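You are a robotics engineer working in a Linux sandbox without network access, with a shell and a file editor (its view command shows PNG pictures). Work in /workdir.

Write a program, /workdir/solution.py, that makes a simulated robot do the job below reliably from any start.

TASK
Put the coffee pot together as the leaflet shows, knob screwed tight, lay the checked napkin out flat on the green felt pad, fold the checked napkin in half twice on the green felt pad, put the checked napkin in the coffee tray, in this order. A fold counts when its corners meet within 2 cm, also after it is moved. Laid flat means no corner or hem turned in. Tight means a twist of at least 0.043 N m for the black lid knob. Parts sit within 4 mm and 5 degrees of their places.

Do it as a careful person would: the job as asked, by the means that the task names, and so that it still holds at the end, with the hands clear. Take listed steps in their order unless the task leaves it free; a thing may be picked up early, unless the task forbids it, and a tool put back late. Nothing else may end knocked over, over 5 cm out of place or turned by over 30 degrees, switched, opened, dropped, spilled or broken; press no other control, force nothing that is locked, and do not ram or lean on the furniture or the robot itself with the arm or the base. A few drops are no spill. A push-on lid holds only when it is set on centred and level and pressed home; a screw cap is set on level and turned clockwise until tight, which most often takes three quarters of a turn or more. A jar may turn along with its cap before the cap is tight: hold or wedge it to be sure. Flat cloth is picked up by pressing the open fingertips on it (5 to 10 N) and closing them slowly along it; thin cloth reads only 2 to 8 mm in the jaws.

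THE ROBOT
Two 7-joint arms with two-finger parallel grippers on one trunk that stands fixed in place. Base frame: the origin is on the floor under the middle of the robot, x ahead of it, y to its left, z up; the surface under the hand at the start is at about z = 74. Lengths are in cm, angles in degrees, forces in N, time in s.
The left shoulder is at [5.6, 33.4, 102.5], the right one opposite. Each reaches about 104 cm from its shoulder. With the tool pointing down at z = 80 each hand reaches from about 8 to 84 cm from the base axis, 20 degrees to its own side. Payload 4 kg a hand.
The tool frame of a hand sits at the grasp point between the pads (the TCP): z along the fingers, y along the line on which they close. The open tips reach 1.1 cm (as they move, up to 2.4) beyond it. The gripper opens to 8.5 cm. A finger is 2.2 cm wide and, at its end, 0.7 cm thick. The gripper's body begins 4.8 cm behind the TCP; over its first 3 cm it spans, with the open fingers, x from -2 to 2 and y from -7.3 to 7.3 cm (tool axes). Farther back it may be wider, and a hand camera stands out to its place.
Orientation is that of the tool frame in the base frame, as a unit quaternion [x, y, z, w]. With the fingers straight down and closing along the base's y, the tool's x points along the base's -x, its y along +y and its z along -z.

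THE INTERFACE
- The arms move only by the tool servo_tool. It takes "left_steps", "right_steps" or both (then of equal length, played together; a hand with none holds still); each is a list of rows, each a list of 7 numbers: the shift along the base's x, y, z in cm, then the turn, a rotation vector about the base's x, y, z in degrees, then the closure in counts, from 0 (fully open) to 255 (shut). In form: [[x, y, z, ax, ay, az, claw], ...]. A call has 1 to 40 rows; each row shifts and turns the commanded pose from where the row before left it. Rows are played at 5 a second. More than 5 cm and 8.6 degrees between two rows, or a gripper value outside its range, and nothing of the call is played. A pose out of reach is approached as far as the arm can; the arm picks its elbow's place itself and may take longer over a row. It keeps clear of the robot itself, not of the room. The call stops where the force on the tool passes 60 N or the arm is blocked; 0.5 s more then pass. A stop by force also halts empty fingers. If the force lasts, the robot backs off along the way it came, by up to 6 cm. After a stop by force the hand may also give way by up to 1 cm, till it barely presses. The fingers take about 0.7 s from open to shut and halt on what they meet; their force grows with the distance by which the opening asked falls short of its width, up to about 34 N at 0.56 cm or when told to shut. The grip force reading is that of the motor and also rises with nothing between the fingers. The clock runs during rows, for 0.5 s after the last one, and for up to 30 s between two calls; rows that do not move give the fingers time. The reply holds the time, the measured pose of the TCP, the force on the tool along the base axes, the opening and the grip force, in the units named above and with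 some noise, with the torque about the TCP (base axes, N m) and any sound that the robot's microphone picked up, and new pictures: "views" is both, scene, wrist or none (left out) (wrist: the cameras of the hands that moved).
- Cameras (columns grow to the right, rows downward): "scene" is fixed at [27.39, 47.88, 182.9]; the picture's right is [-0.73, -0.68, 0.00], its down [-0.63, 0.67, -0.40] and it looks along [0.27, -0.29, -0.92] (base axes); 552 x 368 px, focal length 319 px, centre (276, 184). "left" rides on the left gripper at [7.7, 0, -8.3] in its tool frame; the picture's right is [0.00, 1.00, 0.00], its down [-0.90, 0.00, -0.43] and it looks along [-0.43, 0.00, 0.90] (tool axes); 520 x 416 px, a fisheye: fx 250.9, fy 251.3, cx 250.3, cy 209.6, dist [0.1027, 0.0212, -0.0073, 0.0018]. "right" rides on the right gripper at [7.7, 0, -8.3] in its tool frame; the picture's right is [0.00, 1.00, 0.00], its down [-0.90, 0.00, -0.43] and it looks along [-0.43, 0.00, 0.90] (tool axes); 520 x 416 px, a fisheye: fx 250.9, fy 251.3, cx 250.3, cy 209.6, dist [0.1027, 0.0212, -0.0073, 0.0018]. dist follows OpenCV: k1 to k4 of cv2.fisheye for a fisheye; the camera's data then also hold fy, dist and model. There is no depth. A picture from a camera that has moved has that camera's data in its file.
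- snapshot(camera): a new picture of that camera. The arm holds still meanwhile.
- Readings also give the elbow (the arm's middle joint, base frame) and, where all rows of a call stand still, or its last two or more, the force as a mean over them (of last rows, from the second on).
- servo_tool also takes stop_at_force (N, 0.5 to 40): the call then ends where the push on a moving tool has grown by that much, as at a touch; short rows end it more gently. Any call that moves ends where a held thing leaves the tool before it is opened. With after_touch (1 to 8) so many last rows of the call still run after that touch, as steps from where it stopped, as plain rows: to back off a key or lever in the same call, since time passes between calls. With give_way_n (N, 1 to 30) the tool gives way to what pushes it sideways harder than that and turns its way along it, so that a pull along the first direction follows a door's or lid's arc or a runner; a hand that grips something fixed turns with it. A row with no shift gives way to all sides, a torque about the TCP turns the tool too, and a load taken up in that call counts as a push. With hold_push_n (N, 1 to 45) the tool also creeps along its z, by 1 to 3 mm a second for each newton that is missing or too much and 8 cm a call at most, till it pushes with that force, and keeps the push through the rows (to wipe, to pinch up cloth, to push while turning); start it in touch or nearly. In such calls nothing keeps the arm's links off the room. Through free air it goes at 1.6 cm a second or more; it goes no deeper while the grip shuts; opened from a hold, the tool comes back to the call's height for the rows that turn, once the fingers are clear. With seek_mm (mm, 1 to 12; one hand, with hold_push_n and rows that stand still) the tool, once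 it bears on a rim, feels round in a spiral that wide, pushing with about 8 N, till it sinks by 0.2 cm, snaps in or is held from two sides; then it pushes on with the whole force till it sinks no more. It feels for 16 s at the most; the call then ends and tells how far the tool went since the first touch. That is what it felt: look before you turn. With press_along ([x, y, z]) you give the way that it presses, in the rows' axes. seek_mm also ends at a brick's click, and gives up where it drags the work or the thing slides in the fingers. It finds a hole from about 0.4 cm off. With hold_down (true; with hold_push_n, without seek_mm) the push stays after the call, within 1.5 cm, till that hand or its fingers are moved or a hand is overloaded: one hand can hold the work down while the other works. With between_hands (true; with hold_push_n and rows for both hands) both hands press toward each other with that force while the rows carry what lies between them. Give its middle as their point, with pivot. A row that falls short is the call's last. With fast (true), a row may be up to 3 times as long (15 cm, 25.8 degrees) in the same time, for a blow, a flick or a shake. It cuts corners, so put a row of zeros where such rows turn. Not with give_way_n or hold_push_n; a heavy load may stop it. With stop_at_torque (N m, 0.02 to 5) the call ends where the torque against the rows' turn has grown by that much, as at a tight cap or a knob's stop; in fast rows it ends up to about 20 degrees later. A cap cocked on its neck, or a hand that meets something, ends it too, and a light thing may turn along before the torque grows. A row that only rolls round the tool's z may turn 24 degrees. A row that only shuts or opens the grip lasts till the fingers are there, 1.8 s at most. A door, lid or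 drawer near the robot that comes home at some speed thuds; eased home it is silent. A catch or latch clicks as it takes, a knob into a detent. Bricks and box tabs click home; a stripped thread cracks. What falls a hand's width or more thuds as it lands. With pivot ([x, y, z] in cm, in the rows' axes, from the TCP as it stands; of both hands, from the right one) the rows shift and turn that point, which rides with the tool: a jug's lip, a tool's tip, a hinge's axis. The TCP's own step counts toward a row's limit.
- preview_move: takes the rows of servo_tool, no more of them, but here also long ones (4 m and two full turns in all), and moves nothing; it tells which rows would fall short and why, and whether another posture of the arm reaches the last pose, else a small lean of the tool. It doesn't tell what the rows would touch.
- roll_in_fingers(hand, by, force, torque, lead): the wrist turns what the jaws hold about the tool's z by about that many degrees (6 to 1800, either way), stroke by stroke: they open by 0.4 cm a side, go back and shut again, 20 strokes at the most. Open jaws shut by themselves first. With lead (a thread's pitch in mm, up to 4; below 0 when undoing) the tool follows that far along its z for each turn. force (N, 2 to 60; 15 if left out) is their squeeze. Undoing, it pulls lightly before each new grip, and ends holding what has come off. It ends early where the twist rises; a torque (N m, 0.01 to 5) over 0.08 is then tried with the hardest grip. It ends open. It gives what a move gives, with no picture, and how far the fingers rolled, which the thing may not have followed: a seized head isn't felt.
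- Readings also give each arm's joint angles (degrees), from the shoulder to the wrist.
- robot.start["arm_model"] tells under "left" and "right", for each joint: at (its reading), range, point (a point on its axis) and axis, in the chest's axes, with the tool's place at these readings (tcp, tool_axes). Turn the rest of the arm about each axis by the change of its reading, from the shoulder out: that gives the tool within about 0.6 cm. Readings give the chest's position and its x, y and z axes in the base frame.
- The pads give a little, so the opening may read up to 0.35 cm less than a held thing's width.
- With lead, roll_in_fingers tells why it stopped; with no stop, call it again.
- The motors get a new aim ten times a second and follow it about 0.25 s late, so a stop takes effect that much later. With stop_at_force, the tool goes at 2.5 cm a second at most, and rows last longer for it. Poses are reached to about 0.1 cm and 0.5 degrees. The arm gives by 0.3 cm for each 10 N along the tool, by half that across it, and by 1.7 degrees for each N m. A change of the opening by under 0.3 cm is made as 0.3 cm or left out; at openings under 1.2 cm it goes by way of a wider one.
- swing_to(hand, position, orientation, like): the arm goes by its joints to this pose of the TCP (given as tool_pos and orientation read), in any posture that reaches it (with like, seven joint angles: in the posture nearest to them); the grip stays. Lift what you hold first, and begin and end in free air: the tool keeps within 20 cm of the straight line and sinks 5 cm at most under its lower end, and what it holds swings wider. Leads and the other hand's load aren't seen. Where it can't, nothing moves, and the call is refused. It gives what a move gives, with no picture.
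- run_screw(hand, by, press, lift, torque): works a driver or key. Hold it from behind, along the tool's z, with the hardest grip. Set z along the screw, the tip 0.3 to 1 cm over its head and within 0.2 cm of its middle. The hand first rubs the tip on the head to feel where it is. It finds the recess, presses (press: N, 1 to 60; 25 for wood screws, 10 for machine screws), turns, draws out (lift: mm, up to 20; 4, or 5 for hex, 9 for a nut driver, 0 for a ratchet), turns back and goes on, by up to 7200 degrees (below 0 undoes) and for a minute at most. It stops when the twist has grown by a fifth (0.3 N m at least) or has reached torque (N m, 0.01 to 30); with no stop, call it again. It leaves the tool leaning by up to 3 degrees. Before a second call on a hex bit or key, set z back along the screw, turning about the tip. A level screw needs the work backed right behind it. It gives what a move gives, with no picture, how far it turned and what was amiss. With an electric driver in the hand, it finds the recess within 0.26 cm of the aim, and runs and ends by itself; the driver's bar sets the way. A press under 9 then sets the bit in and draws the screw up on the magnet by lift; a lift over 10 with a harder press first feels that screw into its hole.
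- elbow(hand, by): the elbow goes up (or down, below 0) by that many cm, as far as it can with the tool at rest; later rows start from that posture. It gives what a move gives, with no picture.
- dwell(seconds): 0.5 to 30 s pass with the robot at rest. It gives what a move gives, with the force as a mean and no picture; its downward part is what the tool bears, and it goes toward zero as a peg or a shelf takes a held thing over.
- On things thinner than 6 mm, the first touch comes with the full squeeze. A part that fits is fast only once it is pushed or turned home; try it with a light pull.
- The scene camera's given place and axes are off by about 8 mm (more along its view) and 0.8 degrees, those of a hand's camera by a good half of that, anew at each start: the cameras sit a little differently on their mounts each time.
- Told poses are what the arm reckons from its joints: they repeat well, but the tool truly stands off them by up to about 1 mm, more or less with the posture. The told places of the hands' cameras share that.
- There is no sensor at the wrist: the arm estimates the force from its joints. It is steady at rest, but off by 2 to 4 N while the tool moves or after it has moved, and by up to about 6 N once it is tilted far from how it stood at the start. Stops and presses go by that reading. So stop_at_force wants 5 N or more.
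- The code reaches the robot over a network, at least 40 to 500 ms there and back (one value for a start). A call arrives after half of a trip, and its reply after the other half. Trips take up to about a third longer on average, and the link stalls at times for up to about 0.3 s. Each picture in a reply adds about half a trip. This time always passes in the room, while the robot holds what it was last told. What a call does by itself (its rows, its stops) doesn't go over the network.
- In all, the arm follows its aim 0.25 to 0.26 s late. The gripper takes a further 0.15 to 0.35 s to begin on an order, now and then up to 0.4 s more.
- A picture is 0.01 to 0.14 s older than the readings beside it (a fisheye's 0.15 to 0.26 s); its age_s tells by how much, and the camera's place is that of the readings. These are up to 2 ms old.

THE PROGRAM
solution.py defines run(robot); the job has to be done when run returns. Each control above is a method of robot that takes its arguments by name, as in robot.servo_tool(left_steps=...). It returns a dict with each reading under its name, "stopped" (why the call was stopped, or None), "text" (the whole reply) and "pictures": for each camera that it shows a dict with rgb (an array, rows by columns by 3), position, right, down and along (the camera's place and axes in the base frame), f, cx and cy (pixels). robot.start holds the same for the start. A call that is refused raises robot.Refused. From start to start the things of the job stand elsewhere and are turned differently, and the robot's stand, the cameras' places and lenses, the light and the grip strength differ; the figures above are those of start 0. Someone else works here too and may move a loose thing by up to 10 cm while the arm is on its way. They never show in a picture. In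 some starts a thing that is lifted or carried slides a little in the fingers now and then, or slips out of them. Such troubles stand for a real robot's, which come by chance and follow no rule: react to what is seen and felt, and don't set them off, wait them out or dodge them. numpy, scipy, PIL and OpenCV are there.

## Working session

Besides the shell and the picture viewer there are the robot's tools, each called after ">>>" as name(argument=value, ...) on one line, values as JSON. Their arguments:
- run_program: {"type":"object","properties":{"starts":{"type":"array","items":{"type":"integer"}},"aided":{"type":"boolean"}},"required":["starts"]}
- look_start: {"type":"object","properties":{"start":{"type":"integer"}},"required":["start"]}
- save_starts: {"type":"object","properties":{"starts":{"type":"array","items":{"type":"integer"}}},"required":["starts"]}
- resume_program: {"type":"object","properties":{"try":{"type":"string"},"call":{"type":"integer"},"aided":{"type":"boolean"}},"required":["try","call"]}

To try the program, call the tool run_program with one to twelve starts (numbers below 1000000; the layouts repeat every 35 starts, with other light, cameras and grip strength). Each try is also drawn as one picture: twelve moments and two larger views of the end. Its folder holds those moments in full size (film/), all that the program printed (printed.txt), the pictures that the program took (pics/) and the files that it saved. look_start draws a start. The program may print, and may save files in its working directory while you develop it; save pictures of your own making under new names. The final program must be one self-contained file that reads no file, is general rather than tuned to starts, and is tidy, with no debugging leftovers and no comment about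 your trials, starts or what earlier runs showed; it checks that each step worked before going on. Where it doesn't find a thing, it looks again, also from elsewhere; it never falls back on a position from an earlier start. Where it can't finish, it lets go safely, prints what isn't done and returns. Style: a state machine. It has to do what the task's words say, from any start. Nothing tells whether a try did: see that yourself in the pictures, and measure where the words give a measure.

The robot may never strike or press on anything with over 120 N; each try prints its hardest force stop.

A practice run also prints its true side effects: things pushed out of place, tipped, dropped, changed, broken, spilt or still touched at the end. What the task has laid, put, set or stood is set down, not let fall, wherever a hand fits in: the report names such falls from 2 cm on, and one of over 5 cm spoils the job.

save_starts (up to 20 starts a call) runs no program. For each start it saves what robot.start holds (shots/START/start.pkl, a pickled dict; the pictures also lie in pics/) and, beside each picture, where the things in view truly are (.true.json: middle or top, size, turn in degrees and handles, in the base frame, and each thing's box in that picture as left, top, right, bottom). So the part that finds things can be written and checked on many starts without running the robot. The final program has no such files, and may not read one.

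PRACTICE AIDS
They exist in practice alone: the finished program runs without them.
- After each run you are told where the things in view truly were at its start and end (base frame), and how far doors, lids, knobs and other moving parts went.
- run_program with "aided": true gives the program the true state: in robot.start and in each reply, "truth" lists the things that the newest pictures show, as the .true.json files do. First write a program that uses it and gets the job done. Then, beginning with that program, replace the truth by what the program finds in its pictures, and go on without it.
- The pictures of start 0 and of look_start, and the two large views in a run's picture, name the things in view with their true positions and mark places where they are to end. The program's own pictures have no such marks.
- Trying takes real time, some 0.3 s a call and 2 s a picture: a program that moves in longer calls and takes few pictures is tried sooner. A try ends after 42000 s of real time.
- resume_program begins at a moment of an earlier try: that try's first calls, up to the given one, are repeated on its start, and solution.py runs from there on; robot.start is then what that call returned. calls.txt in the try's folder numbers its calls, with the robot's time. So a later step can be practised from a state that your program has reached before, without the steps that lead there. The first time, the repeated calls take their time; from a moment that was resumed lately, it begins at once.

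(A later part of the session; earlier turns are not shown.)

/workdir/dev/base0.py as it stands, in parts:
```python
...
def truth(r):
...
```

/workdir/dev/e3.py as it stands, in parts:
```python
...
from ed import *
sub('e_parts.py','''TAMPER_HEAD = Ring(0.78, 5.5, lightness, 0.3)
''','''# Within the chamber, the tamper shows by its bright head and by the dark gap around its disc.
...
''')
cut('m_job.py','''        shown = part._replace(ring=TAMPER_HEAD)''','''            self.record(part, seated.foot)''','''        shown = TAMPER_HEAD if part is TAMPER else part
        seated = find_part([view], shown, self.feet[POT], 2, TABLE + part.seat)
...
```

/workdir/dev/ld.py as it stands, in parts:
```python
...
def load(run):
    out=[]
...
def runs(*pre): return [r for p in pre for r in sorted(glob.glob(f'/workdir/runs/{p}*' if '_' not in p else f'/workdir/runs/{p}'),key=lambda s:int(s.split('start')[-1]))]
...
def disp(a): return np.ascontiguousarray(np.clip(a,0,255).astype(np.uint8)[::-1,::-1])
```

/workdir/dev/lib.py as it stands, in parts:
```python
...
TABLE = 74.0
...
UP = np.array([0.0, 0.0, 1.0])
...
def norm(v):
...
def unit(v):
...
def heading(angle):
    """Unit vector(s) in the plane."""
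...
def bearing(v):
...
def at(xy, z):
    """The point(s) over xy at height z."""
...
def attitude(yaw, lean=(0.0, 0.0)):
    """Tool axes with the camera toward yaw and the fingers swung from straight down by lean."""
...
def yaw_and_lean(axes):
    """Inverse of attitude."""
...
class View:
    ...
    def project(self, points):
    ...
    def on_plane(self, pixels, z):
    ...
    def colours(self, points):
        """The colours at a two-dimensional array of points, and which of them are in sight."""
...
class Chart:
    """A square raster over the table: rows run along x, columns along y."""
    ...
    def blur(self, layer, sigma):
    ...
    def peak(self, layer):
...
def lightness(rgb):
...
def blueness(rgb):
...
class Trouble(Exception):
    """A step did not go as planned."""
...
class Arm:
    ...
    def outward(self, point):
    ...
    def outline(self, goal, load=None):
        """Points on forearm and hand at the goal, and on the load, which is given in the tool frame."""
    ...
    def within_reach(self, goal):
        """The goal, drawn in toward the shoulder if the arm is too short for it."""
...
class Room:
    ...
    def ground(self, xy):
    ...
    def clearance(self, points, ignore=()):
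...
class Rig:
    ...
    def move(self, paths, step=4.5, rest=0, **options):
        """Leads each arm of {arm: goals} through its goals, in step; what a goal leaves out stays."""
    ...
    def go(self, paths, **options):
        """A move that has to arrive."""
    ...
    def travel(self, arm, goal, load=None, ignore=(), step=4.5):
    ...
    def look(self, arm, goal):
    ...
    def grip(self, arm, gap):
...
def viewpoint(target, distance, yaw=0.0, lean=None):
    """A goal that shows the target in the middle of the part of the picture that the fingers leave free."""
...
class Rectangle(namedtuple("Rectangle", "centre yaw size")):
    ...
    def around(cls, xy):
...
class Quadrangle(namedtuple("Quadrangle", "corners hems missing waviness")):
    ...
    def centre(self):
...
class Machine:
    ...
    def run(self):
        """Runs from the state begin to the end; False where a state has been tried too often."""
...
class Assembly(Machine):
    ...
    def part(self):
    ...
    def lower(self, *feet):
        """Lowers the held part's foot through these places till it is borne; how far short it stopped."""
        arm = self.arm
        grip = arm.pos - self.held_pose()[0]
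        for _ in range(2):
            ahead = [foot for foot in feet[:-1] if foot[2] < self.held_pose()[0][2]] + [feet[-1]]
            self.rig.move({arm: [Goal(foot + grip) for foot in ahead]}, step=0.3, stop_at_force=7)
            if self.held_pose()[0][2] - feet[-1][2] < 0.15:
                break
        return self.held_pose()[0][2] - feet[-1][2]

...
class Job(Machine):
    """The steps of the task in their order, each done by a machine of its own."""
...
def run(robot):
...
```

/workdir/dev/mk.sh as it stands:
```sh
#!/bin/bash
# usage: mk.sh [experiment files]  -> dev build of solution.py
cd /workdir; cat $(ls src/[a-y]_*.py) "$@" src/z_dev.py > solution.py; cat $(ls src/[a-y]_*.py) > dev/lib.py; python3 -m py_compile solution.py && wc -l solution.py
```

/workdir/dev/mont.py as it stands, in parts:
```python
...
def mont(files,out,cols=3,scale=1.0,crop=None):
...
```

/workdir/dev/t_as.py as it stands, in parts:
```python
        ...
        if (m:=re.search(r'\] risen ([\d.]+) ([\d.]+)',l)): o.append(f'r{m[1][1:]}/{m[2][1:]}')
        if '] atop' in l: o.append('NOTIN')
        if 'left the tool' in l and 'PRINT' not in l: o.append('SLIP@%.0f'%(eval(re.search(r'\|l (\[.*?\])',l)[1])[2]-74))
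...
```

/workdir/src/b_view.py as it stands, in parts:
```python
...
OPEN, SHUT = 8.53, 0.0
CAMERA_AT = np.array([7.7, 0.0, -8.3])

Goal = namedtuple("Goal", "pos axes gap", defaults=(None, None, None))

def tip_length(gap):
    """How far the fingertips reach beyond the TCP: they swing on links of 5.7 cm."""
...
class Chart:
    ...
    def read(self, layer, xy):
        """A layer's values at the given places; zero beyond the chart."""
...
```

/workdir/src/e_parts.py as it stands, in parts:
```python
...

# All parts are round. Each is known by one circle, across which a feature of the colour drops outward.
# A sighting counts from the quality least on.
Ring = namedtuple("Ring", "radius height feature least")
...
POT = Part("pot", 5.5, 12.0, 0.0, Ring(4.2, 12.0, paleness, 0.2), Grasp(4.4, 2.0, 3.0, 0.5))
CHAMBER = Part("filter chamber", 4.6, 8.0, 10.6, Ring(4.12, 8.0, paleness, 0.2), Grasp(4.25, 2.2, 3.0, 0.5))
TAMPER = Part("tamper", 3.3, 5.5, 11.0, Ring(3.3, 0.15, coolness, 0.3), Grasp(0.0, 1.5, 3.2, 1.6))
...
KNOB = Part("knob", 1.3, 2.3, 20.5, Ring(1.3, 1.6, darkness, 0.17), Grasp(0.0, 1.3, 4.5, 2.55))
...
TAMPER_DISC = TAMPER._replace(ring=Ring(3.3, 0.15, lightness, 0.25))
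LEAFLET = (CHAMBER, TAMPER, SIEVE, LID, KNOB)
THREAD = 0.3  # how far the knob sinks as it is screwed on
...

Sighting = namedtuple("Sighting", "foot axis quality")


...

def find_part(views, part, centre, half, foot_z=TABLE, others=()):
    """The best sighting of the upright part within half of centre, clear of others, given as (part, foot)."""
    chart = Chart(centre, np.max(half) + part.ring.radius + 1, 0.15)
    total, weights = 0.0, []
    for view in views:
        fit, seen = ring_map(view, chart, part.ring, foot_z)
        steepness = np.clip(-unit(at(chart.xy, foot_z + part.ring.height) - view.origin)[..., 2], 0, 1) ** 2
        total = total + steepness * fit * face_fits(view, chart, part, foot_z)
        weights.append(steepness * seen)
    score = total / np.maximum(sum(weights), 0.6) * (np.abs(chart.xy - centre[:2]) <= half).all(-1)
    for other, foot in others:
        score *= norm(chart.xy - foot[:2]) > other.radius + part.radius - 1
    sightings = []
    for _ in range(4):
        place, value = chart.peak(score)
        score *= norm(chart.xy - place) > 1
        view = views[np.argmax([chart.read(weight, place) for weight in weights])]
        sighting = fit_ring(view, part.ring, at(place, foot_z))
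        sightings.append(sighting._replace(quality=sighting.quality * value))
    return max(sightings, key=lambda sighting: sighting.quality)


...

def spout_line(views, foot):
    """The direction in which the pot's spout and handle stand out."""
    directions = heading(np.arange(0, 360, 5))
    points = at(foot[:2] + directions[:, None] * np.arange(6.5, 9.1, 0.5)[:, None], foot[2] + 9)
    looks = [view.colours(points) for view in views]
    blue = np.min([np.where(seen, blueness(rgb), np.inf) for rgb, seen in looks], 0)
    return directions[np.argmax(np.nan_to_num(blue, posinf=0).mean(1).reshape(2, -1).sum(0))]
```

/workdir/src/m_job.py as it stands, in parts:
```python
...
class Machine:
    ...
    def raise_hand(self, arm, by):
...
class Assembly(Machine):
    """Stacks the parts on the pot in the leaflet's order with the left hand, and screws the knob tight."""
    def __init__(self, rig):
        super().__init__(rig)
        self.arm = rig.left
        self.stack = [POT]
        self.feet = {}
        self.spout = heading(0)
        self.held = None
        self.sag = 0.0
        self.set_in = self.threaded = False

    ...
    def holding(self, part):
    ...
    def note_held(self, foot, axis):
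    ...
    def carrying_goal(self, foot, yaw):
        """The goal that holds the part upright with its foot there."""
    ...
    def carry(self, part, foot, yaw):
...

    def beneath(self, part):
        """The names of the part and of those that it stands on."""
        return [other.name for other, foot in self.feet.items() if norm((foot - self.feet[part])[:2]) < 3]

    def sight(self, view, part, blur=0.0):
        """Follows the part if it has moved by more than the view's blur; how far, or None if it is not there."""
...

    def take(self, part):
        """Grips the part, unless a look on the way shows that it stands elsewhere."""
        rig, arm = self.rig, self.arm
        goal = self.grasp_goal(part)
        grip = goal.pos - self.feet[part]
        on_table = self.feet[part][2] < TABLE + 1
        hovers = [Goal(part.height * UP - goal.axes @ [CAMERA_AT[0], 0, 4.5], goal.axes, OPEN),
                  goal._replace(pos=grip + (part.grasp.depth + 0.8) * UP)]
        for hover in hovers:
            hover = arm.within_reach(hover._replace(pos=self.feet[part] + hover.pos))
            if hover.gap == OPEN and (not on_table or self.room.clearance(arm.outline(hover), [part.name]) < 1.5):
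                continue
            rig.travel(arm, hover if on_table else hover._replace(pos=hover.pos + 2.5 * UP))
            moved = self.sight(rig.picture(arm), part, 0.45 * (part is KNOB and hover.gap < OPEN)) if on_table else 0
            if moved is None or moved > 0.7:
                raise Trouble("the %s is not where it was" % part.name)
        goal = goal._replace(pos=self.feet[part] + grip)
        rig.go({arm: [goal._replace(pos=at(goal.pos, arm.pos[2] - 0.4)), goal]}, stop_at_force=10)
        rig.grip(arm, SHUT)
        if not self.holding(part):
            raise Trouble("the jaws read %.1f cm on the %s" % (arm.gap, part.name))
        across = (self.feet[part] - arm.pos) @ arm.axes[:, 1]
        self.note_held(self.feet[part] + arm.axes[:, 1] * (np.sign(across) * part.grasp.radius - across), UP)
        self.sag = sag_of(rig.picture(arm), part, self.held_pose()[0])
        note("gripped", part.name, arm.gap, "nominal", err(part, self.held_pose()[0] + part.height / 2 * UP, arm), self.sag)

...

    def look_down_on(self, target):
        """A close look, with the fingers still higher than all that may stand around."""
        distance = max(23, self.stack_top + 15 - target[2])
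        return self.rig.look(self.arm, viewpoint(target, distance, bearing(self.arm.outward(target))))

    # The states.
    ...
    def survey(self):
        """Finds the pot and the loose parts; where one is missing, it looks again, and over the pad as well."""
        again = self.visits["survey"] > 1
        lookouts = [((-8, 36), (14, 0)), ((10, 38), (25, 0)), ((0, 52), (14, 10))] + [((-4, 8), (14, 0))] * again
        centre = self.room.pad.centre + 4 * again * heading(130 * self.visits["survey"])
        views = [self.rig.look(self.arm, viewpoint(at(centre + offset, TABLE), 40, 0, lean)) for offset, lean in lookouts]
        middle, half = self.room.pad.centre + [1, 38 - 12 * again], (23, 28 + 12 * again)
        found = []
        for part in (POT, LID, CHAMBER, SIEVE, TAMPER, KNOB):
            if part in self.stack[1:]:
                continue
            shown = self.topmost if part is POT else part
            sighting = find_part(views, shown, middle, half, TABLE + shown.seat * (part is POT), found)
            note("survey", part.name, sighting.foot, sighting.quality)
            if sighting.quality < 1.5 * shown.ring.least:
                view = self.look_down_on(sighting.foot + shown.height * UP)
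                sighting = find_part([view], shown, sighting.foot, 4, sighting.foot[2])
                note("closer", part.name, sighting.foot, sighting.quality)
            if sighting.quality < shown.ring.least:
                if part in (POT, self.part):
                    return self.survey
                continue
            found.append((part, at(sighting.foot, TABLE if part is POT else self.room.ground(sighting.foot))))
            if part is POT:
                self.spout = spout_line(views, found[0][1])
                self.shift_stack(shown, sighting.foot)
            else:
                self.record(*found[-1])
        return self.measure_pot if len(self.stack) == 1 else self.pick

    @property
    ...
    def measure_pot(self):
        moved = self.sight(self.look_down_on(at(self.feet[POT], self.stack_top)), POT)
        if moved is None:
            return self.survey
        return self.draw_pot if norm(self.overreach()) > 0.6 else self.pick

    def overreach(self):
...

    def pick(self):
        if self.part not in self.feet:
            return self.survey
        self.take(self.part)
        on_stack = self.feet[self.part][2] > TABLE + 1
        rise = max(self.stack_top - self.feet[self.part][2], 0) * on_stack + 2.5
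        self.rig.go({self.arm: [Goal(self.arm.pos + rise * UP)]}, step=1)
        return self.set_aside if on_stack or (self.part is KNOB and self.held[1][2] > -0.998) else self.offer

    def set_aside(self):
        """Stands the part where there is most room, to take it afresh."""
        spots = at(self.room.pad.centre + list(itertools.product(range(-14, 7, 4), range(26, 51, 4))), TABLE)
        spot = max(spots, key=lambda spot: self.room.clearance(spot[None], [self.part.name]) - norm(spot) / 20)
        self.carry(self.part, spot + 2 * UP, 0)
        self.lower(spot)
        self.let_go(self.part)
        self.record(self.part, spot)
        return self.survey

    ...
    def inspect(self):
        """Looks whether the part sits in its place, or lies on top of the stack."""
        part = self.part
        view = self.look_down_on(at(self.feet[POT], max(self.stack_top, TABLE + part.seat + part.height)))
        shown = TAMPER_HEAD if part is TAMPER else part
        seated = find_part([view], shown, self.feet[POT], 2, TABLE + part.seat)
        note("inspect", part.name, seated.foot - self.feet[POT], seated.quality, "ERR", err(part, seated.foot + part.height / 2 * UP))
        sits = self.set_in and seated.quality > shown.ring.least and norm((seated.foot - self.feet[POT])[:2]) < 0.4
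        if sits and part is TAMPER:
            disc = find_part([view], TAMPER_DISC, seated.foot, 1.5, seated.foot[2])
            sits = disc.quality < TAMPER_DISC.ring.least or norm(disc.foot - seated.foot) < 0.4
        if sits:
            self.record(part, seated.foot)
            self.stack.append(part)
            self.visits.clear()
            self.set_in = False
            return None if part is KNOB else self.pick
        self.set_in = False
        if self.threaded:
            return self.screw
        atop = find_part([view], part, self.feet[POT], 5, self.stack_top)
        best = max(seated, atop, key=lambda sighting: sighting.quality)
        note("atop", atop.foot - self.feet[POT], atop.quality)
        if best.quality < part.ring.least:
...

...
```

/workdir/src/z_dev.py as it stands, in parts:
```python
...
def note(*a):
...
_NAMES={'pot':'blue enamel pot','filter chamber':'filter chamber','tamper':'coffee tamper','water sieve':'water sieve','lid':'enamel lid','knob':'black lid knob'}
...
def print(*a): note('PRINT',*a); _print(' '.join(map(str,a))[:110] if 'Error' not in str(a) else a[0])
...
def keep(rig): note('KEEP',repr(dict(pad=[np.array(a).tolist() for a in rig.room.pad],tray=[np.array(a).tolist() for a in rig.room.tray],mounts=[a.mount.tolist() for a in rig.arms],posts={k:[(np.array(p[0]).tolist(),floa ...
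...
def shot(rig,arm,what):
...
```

View /workdir/dev/o.png

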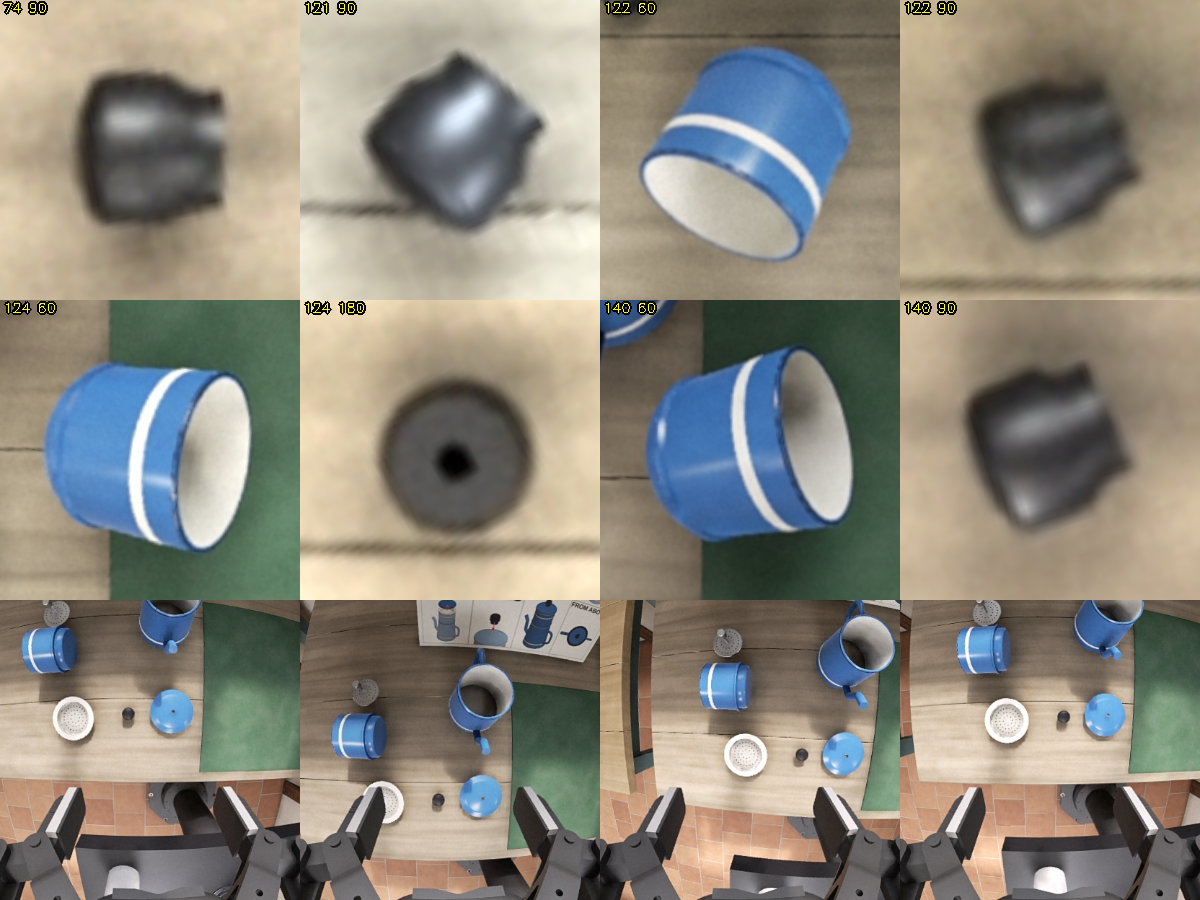

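```bash
cd /workdir; cp -r src dev/src_bak8; cat > /tmp/e.py <<'E'
import sys; sys.path.insert(0,'/workdir/dev'); from ed import *
sub('e_parts.py','''Sighting = namedtuple("Sighting", "foot axis quality")
''','''# Two parts can come to rest at other tilts than upright. Their profiles list height, radius and how strong
# the feature is from there on.
Figure = namedtuple("Figure", "feature tilts profile")
FIGURES = {
    CHAMBER: Figure(blueness, (0, 60, 92), [(0, 3.8, 1), (1.4, 3.9, 1), (1.41, 4.6, 1), (2.0, 4.45, 1), (5.9, 4.45, 0),
                                           (6.5, 4.45, 1), (7.98, 4.45, 1), (7.99, 4.12, 0), (8.0, 4.12, 0)]),
    KNOB: Figure(darkness, (0, 90, 180), [(0, 0.28, 2), (0.01, 0.28, 1), (0.02, 0.9, 1), (0.45, 0.9, 1), (1.2, 1.27, 1),
                                         (1.9, 1.27, 1), (2.3, 0.95, 1)]),
}

Sighting = namedtuple("Sighting", "foot axis quality")
''')
cut('e_parts.py','def spout_line',None,'''def sketch(view, chart, level, profile, foot, axis):
    """What a part that stands so would look like on a chart of the view at that level."""
    picture = np.zeros(chart.xy.shape[:2], np.float32)
    circle = at(heading(np.arange(0, 360, 15)), 0) @ np.linalg.svd([axis])[2][::-1]
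    rings = [view.on_plane(view.project(foot + height * axis + radius * circle), level) for height, radius, _ in profile]
    cells = np.int32(16 * (np.array(rings)[..., 1::-1] - chart.corner[::-1]) / chart.cell)
    heights = np.array(profile)[:, 0]
    for k in np.argsort(-np.abs(heights[1:] + heights[:-1] - 2 * (view.origin - foot) @ axis)):
        cv2.fillConvexPoly(picture, cv2.convexHull(cells[k:k + 2].reshape(-1, 2)), profile[k][2], shift=4)
    return picture


def find_stance(view, part, near):
    """The best sighting of the part, upright or fallen over, around a place on the ground."""
    figure, level, cell = FIGURES[part], near[2] + part.radius, part.radius / 25
    for reach in (3.0, 0.4 * part.radius):
        patch, places, whole = (Chart(near, half * cell, cell) for half in (45.01, reach // cell + 0.01, reach // cell + 45.02))
        picture = figure.feature(view.colours(at(whole.xy, level))[0])
        sightings = []
        for tilt in figure.tilts:
            for way in range(0, 360, 4) if tilt % 180 else [0]:
                axis = at(heading(tilt)[1] * heading(way), heading(tilt)[0])
                rise = max(radius * heading(tilt)[1] - height * axis[2] for height, radius, _ in figure.profile)
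                foot = at(near - part.height / 2 * axis, near[2] + rise)
                template = patch.blur(sketch(view, patch, level, figure.profile, foot, axis), 0.1)
                place, quality = places.peak(cv2.matchTemplate(picture, template, cv2.TM_CCOEFF_NORMED))
                sightings.append(Sighting(foot + at(place - near[:2], 0), axis, quality))
        best = max(sightings, key=lambda sighting: sighting.quality)
        near = at(best.foot + part.height / 2 * best.axis, near[2])
    note("stance", part.name, near, best.axis, best.quality, np.array([max(s.quality for s in sightings if abs(s.axis[2] - heading(t)[0]) < .01) for t in figure.tilts]), max(s.quality for s in sightings if s.axis @ best.axis < .8))
    return best


def least_blue(views, points):
    """The blueness at the points in the view that shows least of it: only what is really there is blue in all."""
    looks = [view.colours(points) for view in views]
    return np.nan_to_num(np.min([np.where(seen, blueness(rgb), np.inf) for rgb, seen in looks], 0), posinf=0)


def find_blue_body(views, centre, half, others):
    """The likeliest place for the chamber on its side, within half of centre and clear of others."""
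    chart = Chart(centre, np.max(half), 0.4)
    blue = chart.blur(least_blue(views, at(chart.xy, TABLE + CHAMBER.radius)) > 0.17, 2)
    return at(chart.peak(blue * vacant(chart, CHAMBER, centre, half, others))[0], TABLE)


def spout_line(views, foot):
    """The direction in which the pot's spout and handle stand out."""
    directions = heading(np.arange(0, 360, 5))
    blue = least_blue(views, at(foot[:2] + directions[:, None] * np.arange(6.5, 9.1, 0.5)[:, None], foot[2] + 9))
    return directions[np.argmax(blue.mean(1).reshape(2, -1).sum(0))]
''')
sub('e_parts.py','''    score = total / np.maximum(sum(weights), 0.6) * (np.abs(chart.xy - centre[:2]) <= half).all(-1)
    for other, foot in others:
        score *= norm(chart.xy - foot[:2]) > other.radius + part.radius - 1
''','''    score = total / np.maximum(sum(weights), 0.6) * vacant(chart, part, centre, half, others)
''','''def find_part(views''','''def vacant(chart, part, centre, half, others):
    """The places within half of centre where the part is clear of others, given as (part, foot)."""
    apart = [norm(chart.xy - foot[:2]) > other.radius + part.radius - 1 for other, foot in others]
    return np.all([(np.abs(chart.xy - centre[:2]) <= half).all(-1), *apart], 0)


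def find_part(views''','''    """The best sighting of the upright part within half of centre, clear of others, given as (part, foot)."""''','''    """The best sighting of the upright part, within half of centre and clear of others."""''')
E
python3 /tmp/e.py; dev/mk.sh; cd dev; cat > t_stn.py <<'E'
from ld import *
import time
out=[]
builtins.note=lambda *a: out.append(a)
N={KNOB:'black lid knob',CHAMBER:'filter chamber'}
ims=[]
for r in runs('100'):
    for v in load(r):
        if v.tag in('near knob','near filter chamber'):
            p=KNOB if 'knob' in v.tag else CHAMBER; t=v.truth[N[p]]; c=np.array(t['centre'])
            t0=time.time(); s=find_stance(v,p,at(c[:2]+[1,-1.2],74.4 if c[2]>79.6 else 74)); 
            print(v.run,p.name,t['tilt'],s.foot+p.height/2*s.axis-c,s.axis,out[-1][-2],'%.2f'%out[-1][-1],'%.1fs'%(time.time()-t0))
            R=p.radius*1.8; ch=Chart(c,R,R/150); rgb,_=v.colours(at(ch.xy,c[2])); sk=sketch(v,ch,c[2],FIGURES[p].profile,s.foot,s.axis)
            rgb[cv2.dilate(sk,np.ones((2,2)))!=sk]=(255,0,0); ims.append(disp(rgb)[:300,:300])
mont(ims,'o.png',5,1)
E
python3 t_stn.py
```

```text
2103 solution.py
100_start74 filter chamber 0 [ 0.08 -0.1   0.  ] [0. 0. 1.] [0.47 0.24 0.23] 0.24 0.5s
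100_start74 knob 90 [ 0.01 -0.01 -0.03] [-0.03  1.    0.  ] [0.85 0.86 0.8 ] 0.85 0.2s
100_start121 filter chamber 0 [ 0.08 -0.1   0.  ] [0. 0. 1.] [0.59 0.14 0.13] 0.14 0.5s
100_start121 knob 90 [ 0.01  0.05 -0.15] [0. 0. 1.] [0.76 0.76 0.69] 0.76 0.2s
100_start122 filter chamber 60 [-0.11 -0.1  -0.01] [-0.76  0.41  0.5 ] [0.2  0.95 0.81] 0.79 0.5s
100_start122 knob 90 [ 0.22 -0.06 -0.03] [ 0.24 -0.97  0.  ] [0.85 0.86 0.81] 0.86 0.2s
100_start124 filter chamber 60 [-0.11 -0.1  -0.01] [-0.15 -0.85  0.5 ] [0.18 0.92 0.72] 0.71 0.5s
100_start124 knob 180 [-0.09 -0.11  0.05] [ 0.  0. -1.] [0.89 0.87 0.92] 0.89 0.2s
100_start140 filter chamber 60 [ 0.08 -0.1  -0.01] [ 0.21 -0.84  0.5 ] [0.17 0.87 0.65] 0.66 0.5s
100_start140 knob 90 [ 0.27  0.15 -0.03] [ 0.31 -0.95  0.  ] [0.84 0.84 0.8 ] 0.84 0.2s
```

View /workdir/dev/o.png

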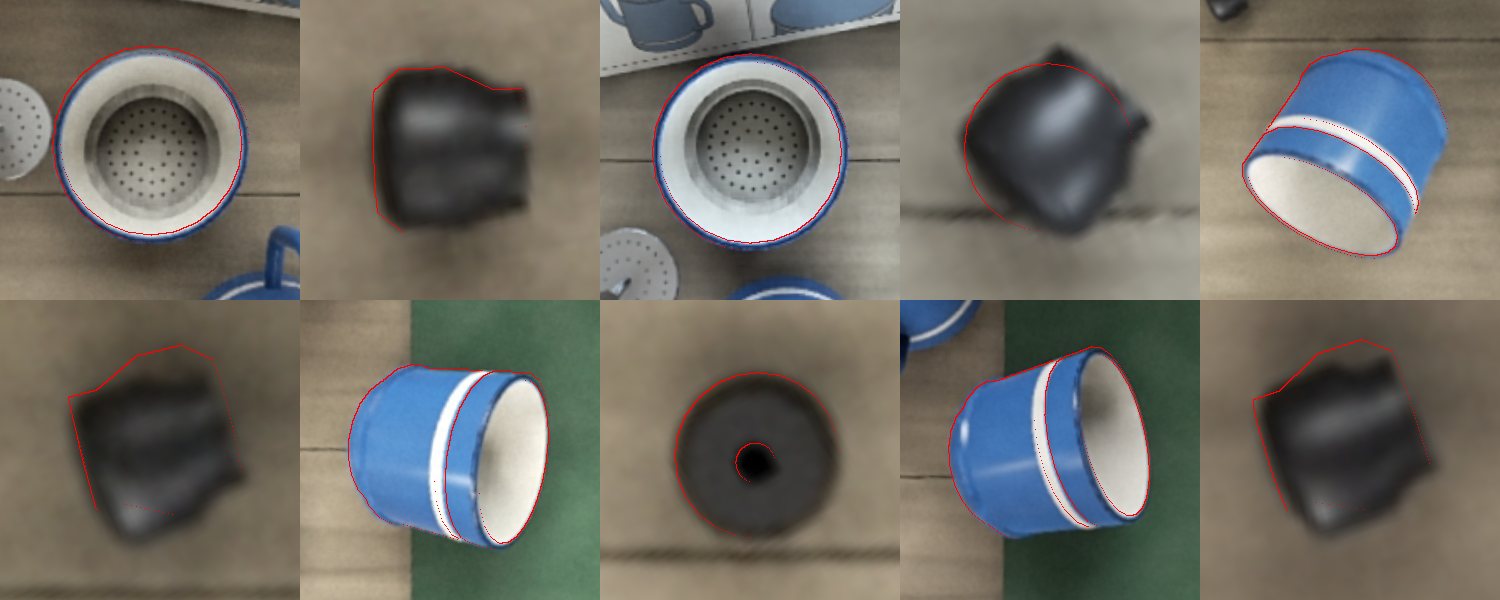

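```bash
cd /workdir/dev; cat > t_tmp.py <<'E'
from ld import *
out=[]
builtins.note=lambda *a: out.append(a)
V=[v for r in runs('100') for v in load(r) if v.tag=='near knob' or (v.tag=='trial' and v.truth['black lid knob']['tilt']>5)]
ims=[]
for k,th,w in[(.6,.45,.15),(.55,.45,.15),(.7,.45,.15),(.6,.35,.15),(.6,.55,.15),(.6,.45,.05)]:
    def f(rgb):
        g=k*(rgb[...,0]+rgb[...,1])-rgb[...,2]; return np.tanh((th-g/np.median(g))/w)
    FIGURES[KNOB]=FIGURES[KNOB]._replace(feature=f,tilts=(0,90),profile=FIGURES[KNOB].profile[-5:]); print(k,th,w)
    for v in V:
        t=v.truth['black lid knob']; c=np.array(t['centre'])
        s=find_stance(v,KNOB,at(c[:2]+[1,-1.2],74)); print('  ',v.run[9:],t['tilt'],(s.foot+1.15*s.axis-c)[:2],'%.0f'%bearing(s.axis),(1000*(1-out[-1][-2])).astype(int),int(1000-1000*out[-1][-1]),end=';')
        if len(ims)<len(V): ch=Chart(c,5,.05); ims.append(disp(np.dstack([127+127*f(v.colours(at(ch.xy,c[2]))[0])]*3))[:200,:200])
    print()
mont(ims,'o.png',5,1)
E
python3 t_tmp.py
```

```text
0.6 0.45 0.15
   74 90 [-0.04 -0.01] 92 [39 27] 39;   74 90 [ 0.01 -0.06] 92 [40 27] 40;   121 90 [ 0.11 -0.06] 140 [26 15] 26;   121 90 [ 0.11 -0.11] 140 [29 17] 29;   122 90 [-0.04 -0.16] 112 [49 36] 49;   122 90 [ 0.01 -0.16] 112 [42 29] 42;   124 180 [-0.04 -0.21] 0 [25 41] 41;   124 180 [-0.04 -0.11] 0 [33 47] 47;   140 90 [ 0.17 -0.01] 112 [36 24] 36;   140 90 [ 0.17 -0.01] 116 [38 26] 38;
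0.55 0.45 0.15
   74 90 [-0.04 -0.01] 92 [26 15] 26;   74 90 [ 0.01 -0.06] 92 [29 15] 29;   121 90 [ 0.11 -0.06] 140 [23 14] 23;   121 90 [ 0.11 -0.11] 140 [27 13] 27;   122 90 [-0.04 -0.16] 112 [36 21] 36;   122 90 [-0.04 -0.16] 112 [33 17] 33;   124 180 [-0.04 -0.21] 0 [27 41] 41;   124 180 [-0.04 -0.11] 0 [34 48] 48;   140 90 [ 0.17 -0.01] 112 [26 14] 26;   140 90 [ 0.17 -0.01] 116 [26 13] 26;
0.7 0.45 0.15
   74 90 [-0.04 -0.01] 88 [71 60] 71;   74 90 [ 0.01 -0.01] 92 [70 58] 70;   121 90 [ 0.11 -0.06] 140 [71 60] 71;   121 90 [ 0.11 -0.06] 140 [85 74] 85;   122 90 [ 0.01 -0.16] 112 [82 74] 82;   122 90 [ 0.01 -0.16] 112 [72 62] 72;   124 180 [-0.04 -0.21] 0 [25 41] 41;   124 180 [-0.04 -0.11] 0 [31 46] 46;   140 90 [ 0.17 -0.01] 112 [83 74] 83;   140 90 [ 0.17 -0.01] 116 [80 71] 80;
0.6 0.35 0.15
   74 90 [-0.04 -0.01] 88 [72 59] 72;   74 90 [ 0.01 -0.06] 92 [71 58] 71;   121 90 [ 0.11 -0.06] 140 [37 22] 37;   121 90 [ 0.11 -0.11] 140 [42 27] 42;   122 90 [-0.04 -0.16] 112 [95 83] 94;   122 90 [-0.04 -0.16] 112 [82 71] 81;   124 180 [-0.04 -0.21] 0 [60 65] 65;   124 180 [-0.04 -0.11] 0 [67 73] 73;   140 90 [ 0.17 -0.01] 120 [74 62] 74;   140 90 [ 0.17 -0.01] 116 [79 67] 79;
0.6 0.55 0.15
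   74 90 [-0.04 -0.01] 92 [24 16] 24;   74 90 [ 0.01 -0.06] 92 [28 17] 28;   121 90 [ 0.11 -0.06] 140 [30 23] 30;   121 90 [ 0.11 -0.11] 140 [34 26] 34;   122 90 [-0.04 -0.16] 112 [27 17] 27;   122 90 [ 0.01 -0.16] 112 [26 14] 26;   124 180 [-0.04 -0.21] 0 [ 9 29] 29;   124 180 [-0.04 -0.11] 0 [14 34] 34;   140 90 [ 0.17 -0.01] 112 [26 16] 26;   140 90 [ 0.17 -0.01] 116 [25 14] 25;
0.6 0.45 0.05
   74 90 [-0.04 -0.01] 88 [55 42] 55;   74 90 [ 0.01 -0.06] 92 [56 42] 56;   121 90 [ 0.11 -0.06] 140 [36 24] 36;   121 90 [ 0.11 -0.11] 140 [37 25] 37;   122 90 [-0.04 -0.16] 112 [73 59] 73;   122 90 [-0.04 -0.11] 112 [61 47] 61;   124 180 [-0.04 -0.21] 0 [43 56] 56;   124 180 [-0.04 -0.11] 0 [50 64] 64;   140 90 [ 0.17 -0.01] 112 [46 32] 46;   140 90 [ 0.17 -0.01] 116 [52 38] 52;
```

```bash
cd /workdir; cat > /tmp/e.py <<'E'
import sys; sys.path.insert(0,'/workdir/dev'); from ed import *
sub('e_parts.py','''# All parts are round.''','''def greyness(rgb):
    """Marks the least warm part of a patch: the knob with its gleam, but not its shadow."""
    warmth = 0.57 * (rgb[..., 0] + rgb[..., 1]) - rgb[..., 2]
    grey, ground = np.percentile(warmth, [6, 50])
    return np.tanh(2.8 - 6.5 * (warmth - grey) / (ground - grey + 1))


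# All parts are round.''','''    KNOB: Figure(darkness, (0, 90, 180), [(0, 0.28, 2), (0.01, 0.28, 1), (0.02, 0.9, 1), (0.45, 0.9, 1), (1.2, 1.27, 1),
                                         (1.9, 1.27, 1), (2.3, 0.95, 1)]),
''','''    KNOB: Figure(greyness, (0, 90), [(0, 0.93, 1), (0.4, 0.88, 1), (1.2, 1.27, 1), (1.9, 1.27, 1), (2.3, 0.95, 1)]),
''','''    for reach in (3.0, 0.4 * part.radius):
        patch, places, whole = (Chart(near, half * cell, cell) for half in (45.01, reach // cell + 0.01, reach // cell + 45.02))
''','''    for _ in range(2):
        patch, places, whole = (Chart(near, half * cell, cell) for half in (40.1, 20.1, 60.2))
''','''LEAFLET = (''','''KNOB_HOLE = KNOB._replace(ring=Ring(0.3, 2.3, darkness, 0.3))
LEAFLET = (''','''Their profiles list height, radius and how strong
# the feature is from there on.''','''Their profiles list height, radius and whether
# the feature shows from there on.''')
E
python3 /tmp/e.py; dev/mk.sh; cd dev; cat > t_stn.py <<'E'
from ld import *
out=[]
builtins.note=lambda *a: out.append(a)
def test(v):
    t=v.truth['black lid knob']; c=np.array(t['centre'])
    s=find_stance(v,KNOB,at(c[:2]+[.4,-.5],74)); q=out[-1][-2]; h=find_part([v],KNOB_HOLE,s.foot,.2).quality
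    ch=Chart(s.foot,1.01,.05); L=lightness(v.colours(at(ch.xy,76.3))[0]); r=norm(ch.xy-s.foot[:2]); 
    return np.r_[norm((s.foot+1.15*s.axis-c)[:2]),bearing(s.axis),s.quality,1000*(q[1]-q[0]),h,np.percentile(L[(r>.45)&(r<.9)],10)-L[r<.2].mean(),norm(v.origin-c)]
for r in runs('100'):
    for v in load(r):
        if v.tag=='near knob' or (v.tag=='trial' and v.truth['black lid knob']['tilt']>5): print(v.run,v.truth['black lid knob']['tilt'],test(v))
R=[];names=[]
for r in runs('099','097','096','022','021','020'):
    try: V=load(r)
    except Exception: continue
    for v in V:
        t=v.truth.get('black lid knob')
        if not t or t['centre'][2]>76 or v.arm!='left' or not v.mount.any(): continue
        d=v.origin-t['centre']
        if unit(d)[2]>.94 and v.colours(at(Chart(t['centre'],3,1).xy,75))[1].all() and v.tag.split('<')[1] in('survey','pick','<listcomp>') and (v.tool.gap>8): R.append(np.r_[test(v),t['tilt']]); names.append((v.run,v.i))
R=np.array(R); print(len(R))
for m in(R[:,6]<25,R[:,6]>=25): print(np.percentile(R[m&(R[:,7]<5)],[0,2,50,98,100],axis=0))
for n,x in zip(names,R):
    if x[3]>-3 or x[2]<.9 or x[7]>5: print(n,x)
E
python3 t_stn.py
```

```text
2110 solution.pyTraceback (most recent call last):
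  File "/workdir/dev/t_stn.py", line 11, in <module>
    if v.tag=='near knob' or (v.tag=='trial' and v.truth['black lid knob']['tilt']>5): print(v.run,v.truth['black lid knob']['tilt'],test(v))
                                                                                                                                     ~~~~^^^
  File "/workdir/dev/t_stn.py", line 6, in test
    s=find_stance(v,KNOB,at(c[:2]+[.4,-.5],74)); q=out[-1][-2]; h=find_part([v],KNOB_HOLE,s.foot,.2).quality
  File "/workdir/dev/lib.py", line 742, in find_stance
    place, quality = places.peak(cv2.matchTemplate(picture, template, cv2.TM_CCOEFF_NORMED))
                                 ~~~~~~~~~~~~~~~~~^^^^^^^^^^^^^^^^^^^^^^^^^^^^^^^^^^^^^^^^^
cv2.error: OpenCV(4.12.0) /io/opencv/modules/imgproc/src/templmatch.cpp:1168: error: (-215:Assertion failed) (depth == CV_8U || depth == CV_32F) && type == _templ.type() && _img.dims() <= 2 in function 'matchTemplate'
```

```bash
cd /workdir; sed -i 's/picture = figure.feature(view.colours(at(whole.xy, level))\[0\])/picture = np.float32(figure.feature(view.colours(at(whole.xy, level))[0]))/' src/e_parts.py; dev/mk.sh; cd dev; python3 t_stn.py
```

```text
2110 solution.py
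100_start74 90 [ 0.03 92.    0.98  7.41  0.19 -0.34 25.43]
100_start74 90 [ 0.05 88.    0.98  8.65  0.17 -0.37 25.46]
100_start121 90 [  0.14 140.     0.98   9.67   0.15  -0.38  25.58]
100_start121 90 [  0.16 140.     0.98  11.28   0.1   -0.51  25.58]
100_start122 90 [  0.15 112.     0.98   9.15   0.26  -0.3   26.03]
100_start122 90 [  0.15 112.     0.98  13.42   0.25  -0.3   26.02]
100_start124 180 [  0.2    0.     0.99 -24.4    0.72   1.07  26.64]
100_start124 180 [  0.15   0.     0.99 -24.44   0.7    1.18  26.58]
100_start140 90 [  0.18 116.     0.98  12.97   0.15  -0.38  25.76]
100_start140 90 [  0.13 116.     0.98   9.56   0.26  -0.37  25.93]
385
[[  0.03   0.     0.96 -36.33   0.    -0.27  13.37   0.  ]
 [  0.04   0.     0.97 -36.26   0.    -0.25  13.41   0.  ]
 [  0.13   0.     0.98 -32.34   0.    -0.07  14.1    0.  ]
 [  0.28   0.     0.99 -17.96   0.1   -0.02  15.8    0.  ]
 [  0.3    0.     0.99 -14.7    0.12  -0.02  16.14   0.  ]]
[[   0.03 -144.      0.94  -35.28    0.     -0.46   37.26    0.  ]
 [   0.03    0.      0.94  -33.48    0.01   -0.36   37.84    0.  ]
 [   0.13    0.      0.99  -26.96    0.06   -0.12   39.5     0.  ]
 [   0.29    0.      1.      0.36    0.12   -0.02   41.19    0.  ]
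 [   0.36  168.      1.     14.55    0.29    0.02   42.52    0.  ]]
('097_start111', 10) [  0.24 168.     0.97   3.64   0.2   -0.03  40.48   0.  ]
('096_start9', 15) [   0.14 -140.      0.94    2.19    0.27   -0.02   39.11    0.  ]
('096_start9', 26) [ 0.12  0.    0.94 -2.15  0.04 -0.18 39.52  0.  ]
('022_start4', 7) [ 0.25  0.    0.95 14.55  0.13  0.02 39.61  0.  ]
('022_start4', 32) [ 0.25  0.    0.95  8.64  0.16 -0.05 39.59  0.  ]
('022_start9', 24) [   0.36 -132.      0.94    4.14    0.29   -0.07   38.86    0.  ]
('022_start9', 29) [   0.36 -144.      0.94   10.46    0.18   -0.08   39.21    0.  ]
('021_start4', 7) [ 0.24  0.    0.96  1.33  0.12 -0.01 39.56  0.  ]
('021_start4', 10) [ 0.23  4.    0.96  6.92  0.15 -0.04 40.13  0.  ]
```

```bash
cd /workdir; cat > /tmp/e.py <<'E'
import sys; sys.path.insert(0,'/workdir/dev'); from ed import *
sub('e_parts.py','Ring(0.3, 2.3, darkness, 0.3)','Ring(0.3, 2.3, darkness, 0.45)',
'"feature tilts profile"','"feature least tilts profile"',
'''Figure(blueness, (0, 60, 92), [(0, 3.8, 1), (1.4, 3.9, 1), (1.41, 4.6, 1), (2.0, 4.45, 1), (5.9, 4.45, 0),
                                           (6.5''','''Figure(blueness, 0.7, (60, 92), [(0, 3.8, 1), (1.4, 3.9, 1), (1.41, 4.6, 1), (2.0, 4.45, 1), (5.9, 4.45, 0),
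                                              (6.5''','Figure(greyness, (0, 90)','Figure(greyness, 0.8, (0, 90)',
'KNOB_HOLE =','# An upturned knob shows its thread.\nKNOB_HOLE =')
sub('m_job.py','''        self.held = None
        self.sag = 0.0
''','''        self.held = self.stance = None
        self.sag = 0.0
''','''    def beneath(self''','''    def righting_goal(self, part):
        """The grasp of a fallen part's upper end with which the hand leans least, now and when the part stands."""
        (foot, axis, _), grasp, arm = self.stance, part.grasp, self.arm
        way, tilt = bearing(axis), round(np.degrees(np.arccos(axis[2])))
        options = []
        for swing, side, lean in itertools.product((0, 180), (1, -1), range(max(tilt - 65, 0), 66, 4)):
            axes = attitude(way + swing, -lean * heading(way))
            ring = foot + part.ring.height * axis + at(side * grasp.radius * heading(way + 90), 0.25)
            goal = Goal(ring + (part.ring.height - part.height + grasp.depth - tip_length(grasp.width)) * axes[:, 2], axes, grasp.gap)
            room = self.room.clearance(arm.outline(goal), [part.name])
            slack = arm.slack(goal._replace(pos=goal.pos - 2.7 * grasp.depth * axes[:, 2]))
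            if (tilt - lean if swing else lean) <= CAMERA_LEAN:
                options.append((min(room, 3) + 5 * min(slack, 0.3) - abs(lean - tilt / 2) / 20 - swing / 360, goal))
        return max(options, key=lambda option: option[0])[1]

    def beneath(self''','''        rig.go({arm: [goal._replace(pos=at(goal.pos, arm.pos[2] - 0.4)), goal]}, stop_at_force=10)
        rig.grip(arm, SHUT)
        if not self.holding(part):
            raise Trouble("the jaws read %.1f cm on the %s" % (arm.gap, part.name))
''','''        self.seize(part, [goal._replace(pos=at(goal.pos, arm.pos[2] - 0.4)), goal])
''','''    def take(self, part):''','''    def seize(self, part, approach):
        self.rig.go({self.arm: approach}, stop_at_force=10)
        self.rig.grip(self.arm, SHUT)
        if not self.holding(part):
            raise Trouble("the jaws read %.1f cm on the %s" % (self.arm.gap, part.name))

    def take(self, part):''','''    def look_down_on(self, target):
        """A close look, with the fingers still higher than all that may stand around."""
        distance = max(23, self.stack_top + 15 - target[2])
        return self.rig.look(self.arm, viewpoint(target, distance, bearing(self.arm.outward(target))))
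''','''    def look_down_on(self, target, closely=False):
        """A look with the fingers higher than all that may stand around, or a closer one where there is room."""
        near, far = (viewpoint(target, distance, bearing(self.arm.outward(target)))
                     for distance in (19, max(23, self.stack_top + 15 - target[2])))
        return self.rig.look(self.arm, near if closely and self.room.clearance(self.arm.outline(near)) > 2 else far)
''','''            if sighting.quality < shown.ring.least:
                if part in (POT, self.part):
''','''            if sighting.quality < shown.ring.least and part is CHAMBER:
                sighting = sighting._replace(foot=find_blue_body(views, middle, half, found))
            if sighting.quality < shown.ring.least and part not in FIGURES:
                if part in (POT, self.part):
''','''        return self.measure_pot if len(self.stack) == 1 else self.pick
''','''        return self.measure_pot if len(self.stack) == 1 else self.appraise
''','''> 0.6 else self.pick
''','''> 0.6 else self.appraise
''','''    def pick(self):
        if self.part not in self.feet:
            return self.survey
        self.take''','''    def appraise(self):
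        """Looks whether the next part has fallen over. An upturned knob takes two quarter turns, the first in any direction."""
        part = self.part
        if part not in FIGURES:
            return self.pick if part in self.feet else self.survey
        view = self.look_down_on(self.feet[part] + part.height * UP, part is KNOB)
        foot, axis, quality = self.stance = find_stance(view, part, self.feet[part])
        if axis[2] == 1 and find_part([view], KNOB_HOLE, foot, 0.2, foot[2]).quality > KNOB_HOLE.ring.least:
            axis = at(unit((foot - self.feet[POT])[:2]), 0)
            self.stance = Sighting(foot + part.height / 2 * (UP - axis), axis, quality)
        if axis[2] < 1 and quality > FIGURES[part].least:
            return self.stand_up
        return self.survey if self.sight(view, part) is None else self.pick

    def stand_up(self):
        part, goal = self.part, self.righting_goal(self.part)
        ready = goal.pos - 2.7 * part.grasp.depth * goal.axes[:, 2]
        self.rig.travel(self.arm, self.arm.within_reach(goal._replace(pos=ready + part.height * UP)))
        self.seize(part, [Goal(ready), goal])
        self.note_held(*self.stance[:2])
        self.raise_hand(self.arm, part.height + 2)
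        note("righting", yaw_and_lean(goal.axes), self.arm.gap); shot(self.rig, self.arm, "up")
        return self.set_aside

    def pick(self):
        self.take''','''        """Stands the part where there is most room, to take it afresh."""
        spots = at(self.room.pad.centre + list(itertools.product(range(-14, 7, 4), range(26, 51, 4))), TABLE)
        spot = max(spots, key=lambda spot: self.room.clearance(spot[None], [self.part.name]) - norm(spot) / 20)
        self.carry(self.part, spot + 2 * UP, 0)
''','''        """Stands the part where there is most room for it and for the hand, to take it afresh."""
        def merit(spot, yaw):
            goal = self.carrying_goal(spot, yaw)
            room, hand_room = (self.room.clearance(points, [self.part.name]) for points in (spot[None], self.arm.outline(goal)))
            return min(room, 3 * hand_room, 3 * self.arm.slack(goal)) - norm(spot) / 20 - abs(yaw) / 100

        spots = at(self.room.pad.centre + list(itertools.product(range(-14, 7, 4), range(26, 51, 4))), TABLE)
        spot, yaw = max(itertools.product(spots, (0, 90, -90)), key=lambda option: merit(*option))
        self.carry(self.part, spot + 2 * UP, yaw)
''','''            return None if part is KNOB else self.pick
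''','''            return None if part is KNOB else self.appraise
''')
sub('b_view.py','''CAMERA_AT = np.array([7.7, 0.0, -8.3])
''','''CAMERA_AT = np.array([7.7, 0.0, -8.3])
CAMERA_LEAN = 40  # the hand may lean so far with its camera underneath before that nears the table
''')
E
python3 /tmp/e.py; cat > dev/x_tp.py <<'E'

def spread(self): self.done=4; return None
Job.spread=spread
RNG=None
def topple(self,part):
    global RNG
    rig,arm=self.rig,self.arm
    RNG=RNG or np.random.default_rng(int(abs(rig.left.mount).sum()*1e4))
    self.take(part); rig.go({arm:[Goal(arm.pos+9*UP)]},step=1)
    rim=np.array([self.held[0]+h*self.held[1]+r*unit(np.cross(at(heading(a),0),self.held[1])) for a in range(0,360,30) for h,r in((0,part.radius),(part.height,part.radius if part is not TAMPER else .8))])
    tilt={CHAMBER:RNG.choice([62,80,80]),KNOB:55}[part]
    for _ in range(5000):
        spot=at(self.room.pad.centre+[RNG.uniform(-10,16),RNG.uniform(20,48)],TABLE); way=RNG.uniform(-180,180)
        if part is KNOB: tilt=RNG.choice([55,-42])
        axes=attitude(way,tilt*heading(way)); pos=spot-axes@self.held[0]; pos[2]+=TABLE+.7-(pos+rim@axes.T)[:,2].min(); g=Goal(pos,axes,SHUT)
        lie=spot-at(part.height*heading(way),0)
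        if arm.slack(g)>1 and arm.slack(g._replace(pos=pos+10*UP))>1 and self.room.clearance(arm.outline(g,rim),[part.name])>3 and arm.outline(g)[:,2].min()>TABLE+.3 and self.room.clearance(np.array([spot,lie]),[part.name])>part.radius+3.5 and lie[0]>self.room.pad.centre[0]-13 and lie[1]<self.room.pad.centre[1]+50: break
    else: note('no spot')
    rig.travel(arm,g,rim,(part.name,),step=3); rig.grip(arm,5); rig.move({arm:[Goal(arm.pos-5*arm.axes[:,2]+(4*UP if part is KNOB else 0))]},step=1); self.held=None
    self.room.posts[part.name]=[(lie,part.radius+2,TABLE+2*part.radius)]
    self.raise_hand(arm,12); rig.tag='trial'; self.look_down_on(lie); rig.tag=None
    t=TRUTH[_NAMES[part.name]]; note('TOPPLED',part.name,way,t); self.room.posts[part.name]=[(np.array(t['centre']),part.radius+2,TABLE+2*part.radius)]
_ap=Assembly.appraise; _done=set()
def appraise(self):
    if self.part in FIGURES and self.part not in _done:
        _done.add(self.part); topple(self,self.part); keep(self.rig); return self.survey
    return _ap(self)
Assembly.appraise=appraise
E
dev/mk.sh dev/x_tp.py; python3 - <<'E'
s=open('/workdir/dev/t_as.py').read()
s=s.replace("        if '] atop' in l","        if m:=re.search(r\"TOPPLED.*'tilt': (\\d+)\",l): o.append('TOP'+m[1])\n        if '] atop' in l")
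open('/workdir/dev/t_as.py','w').write(s)
E
```

```text
2188 solution.py
```

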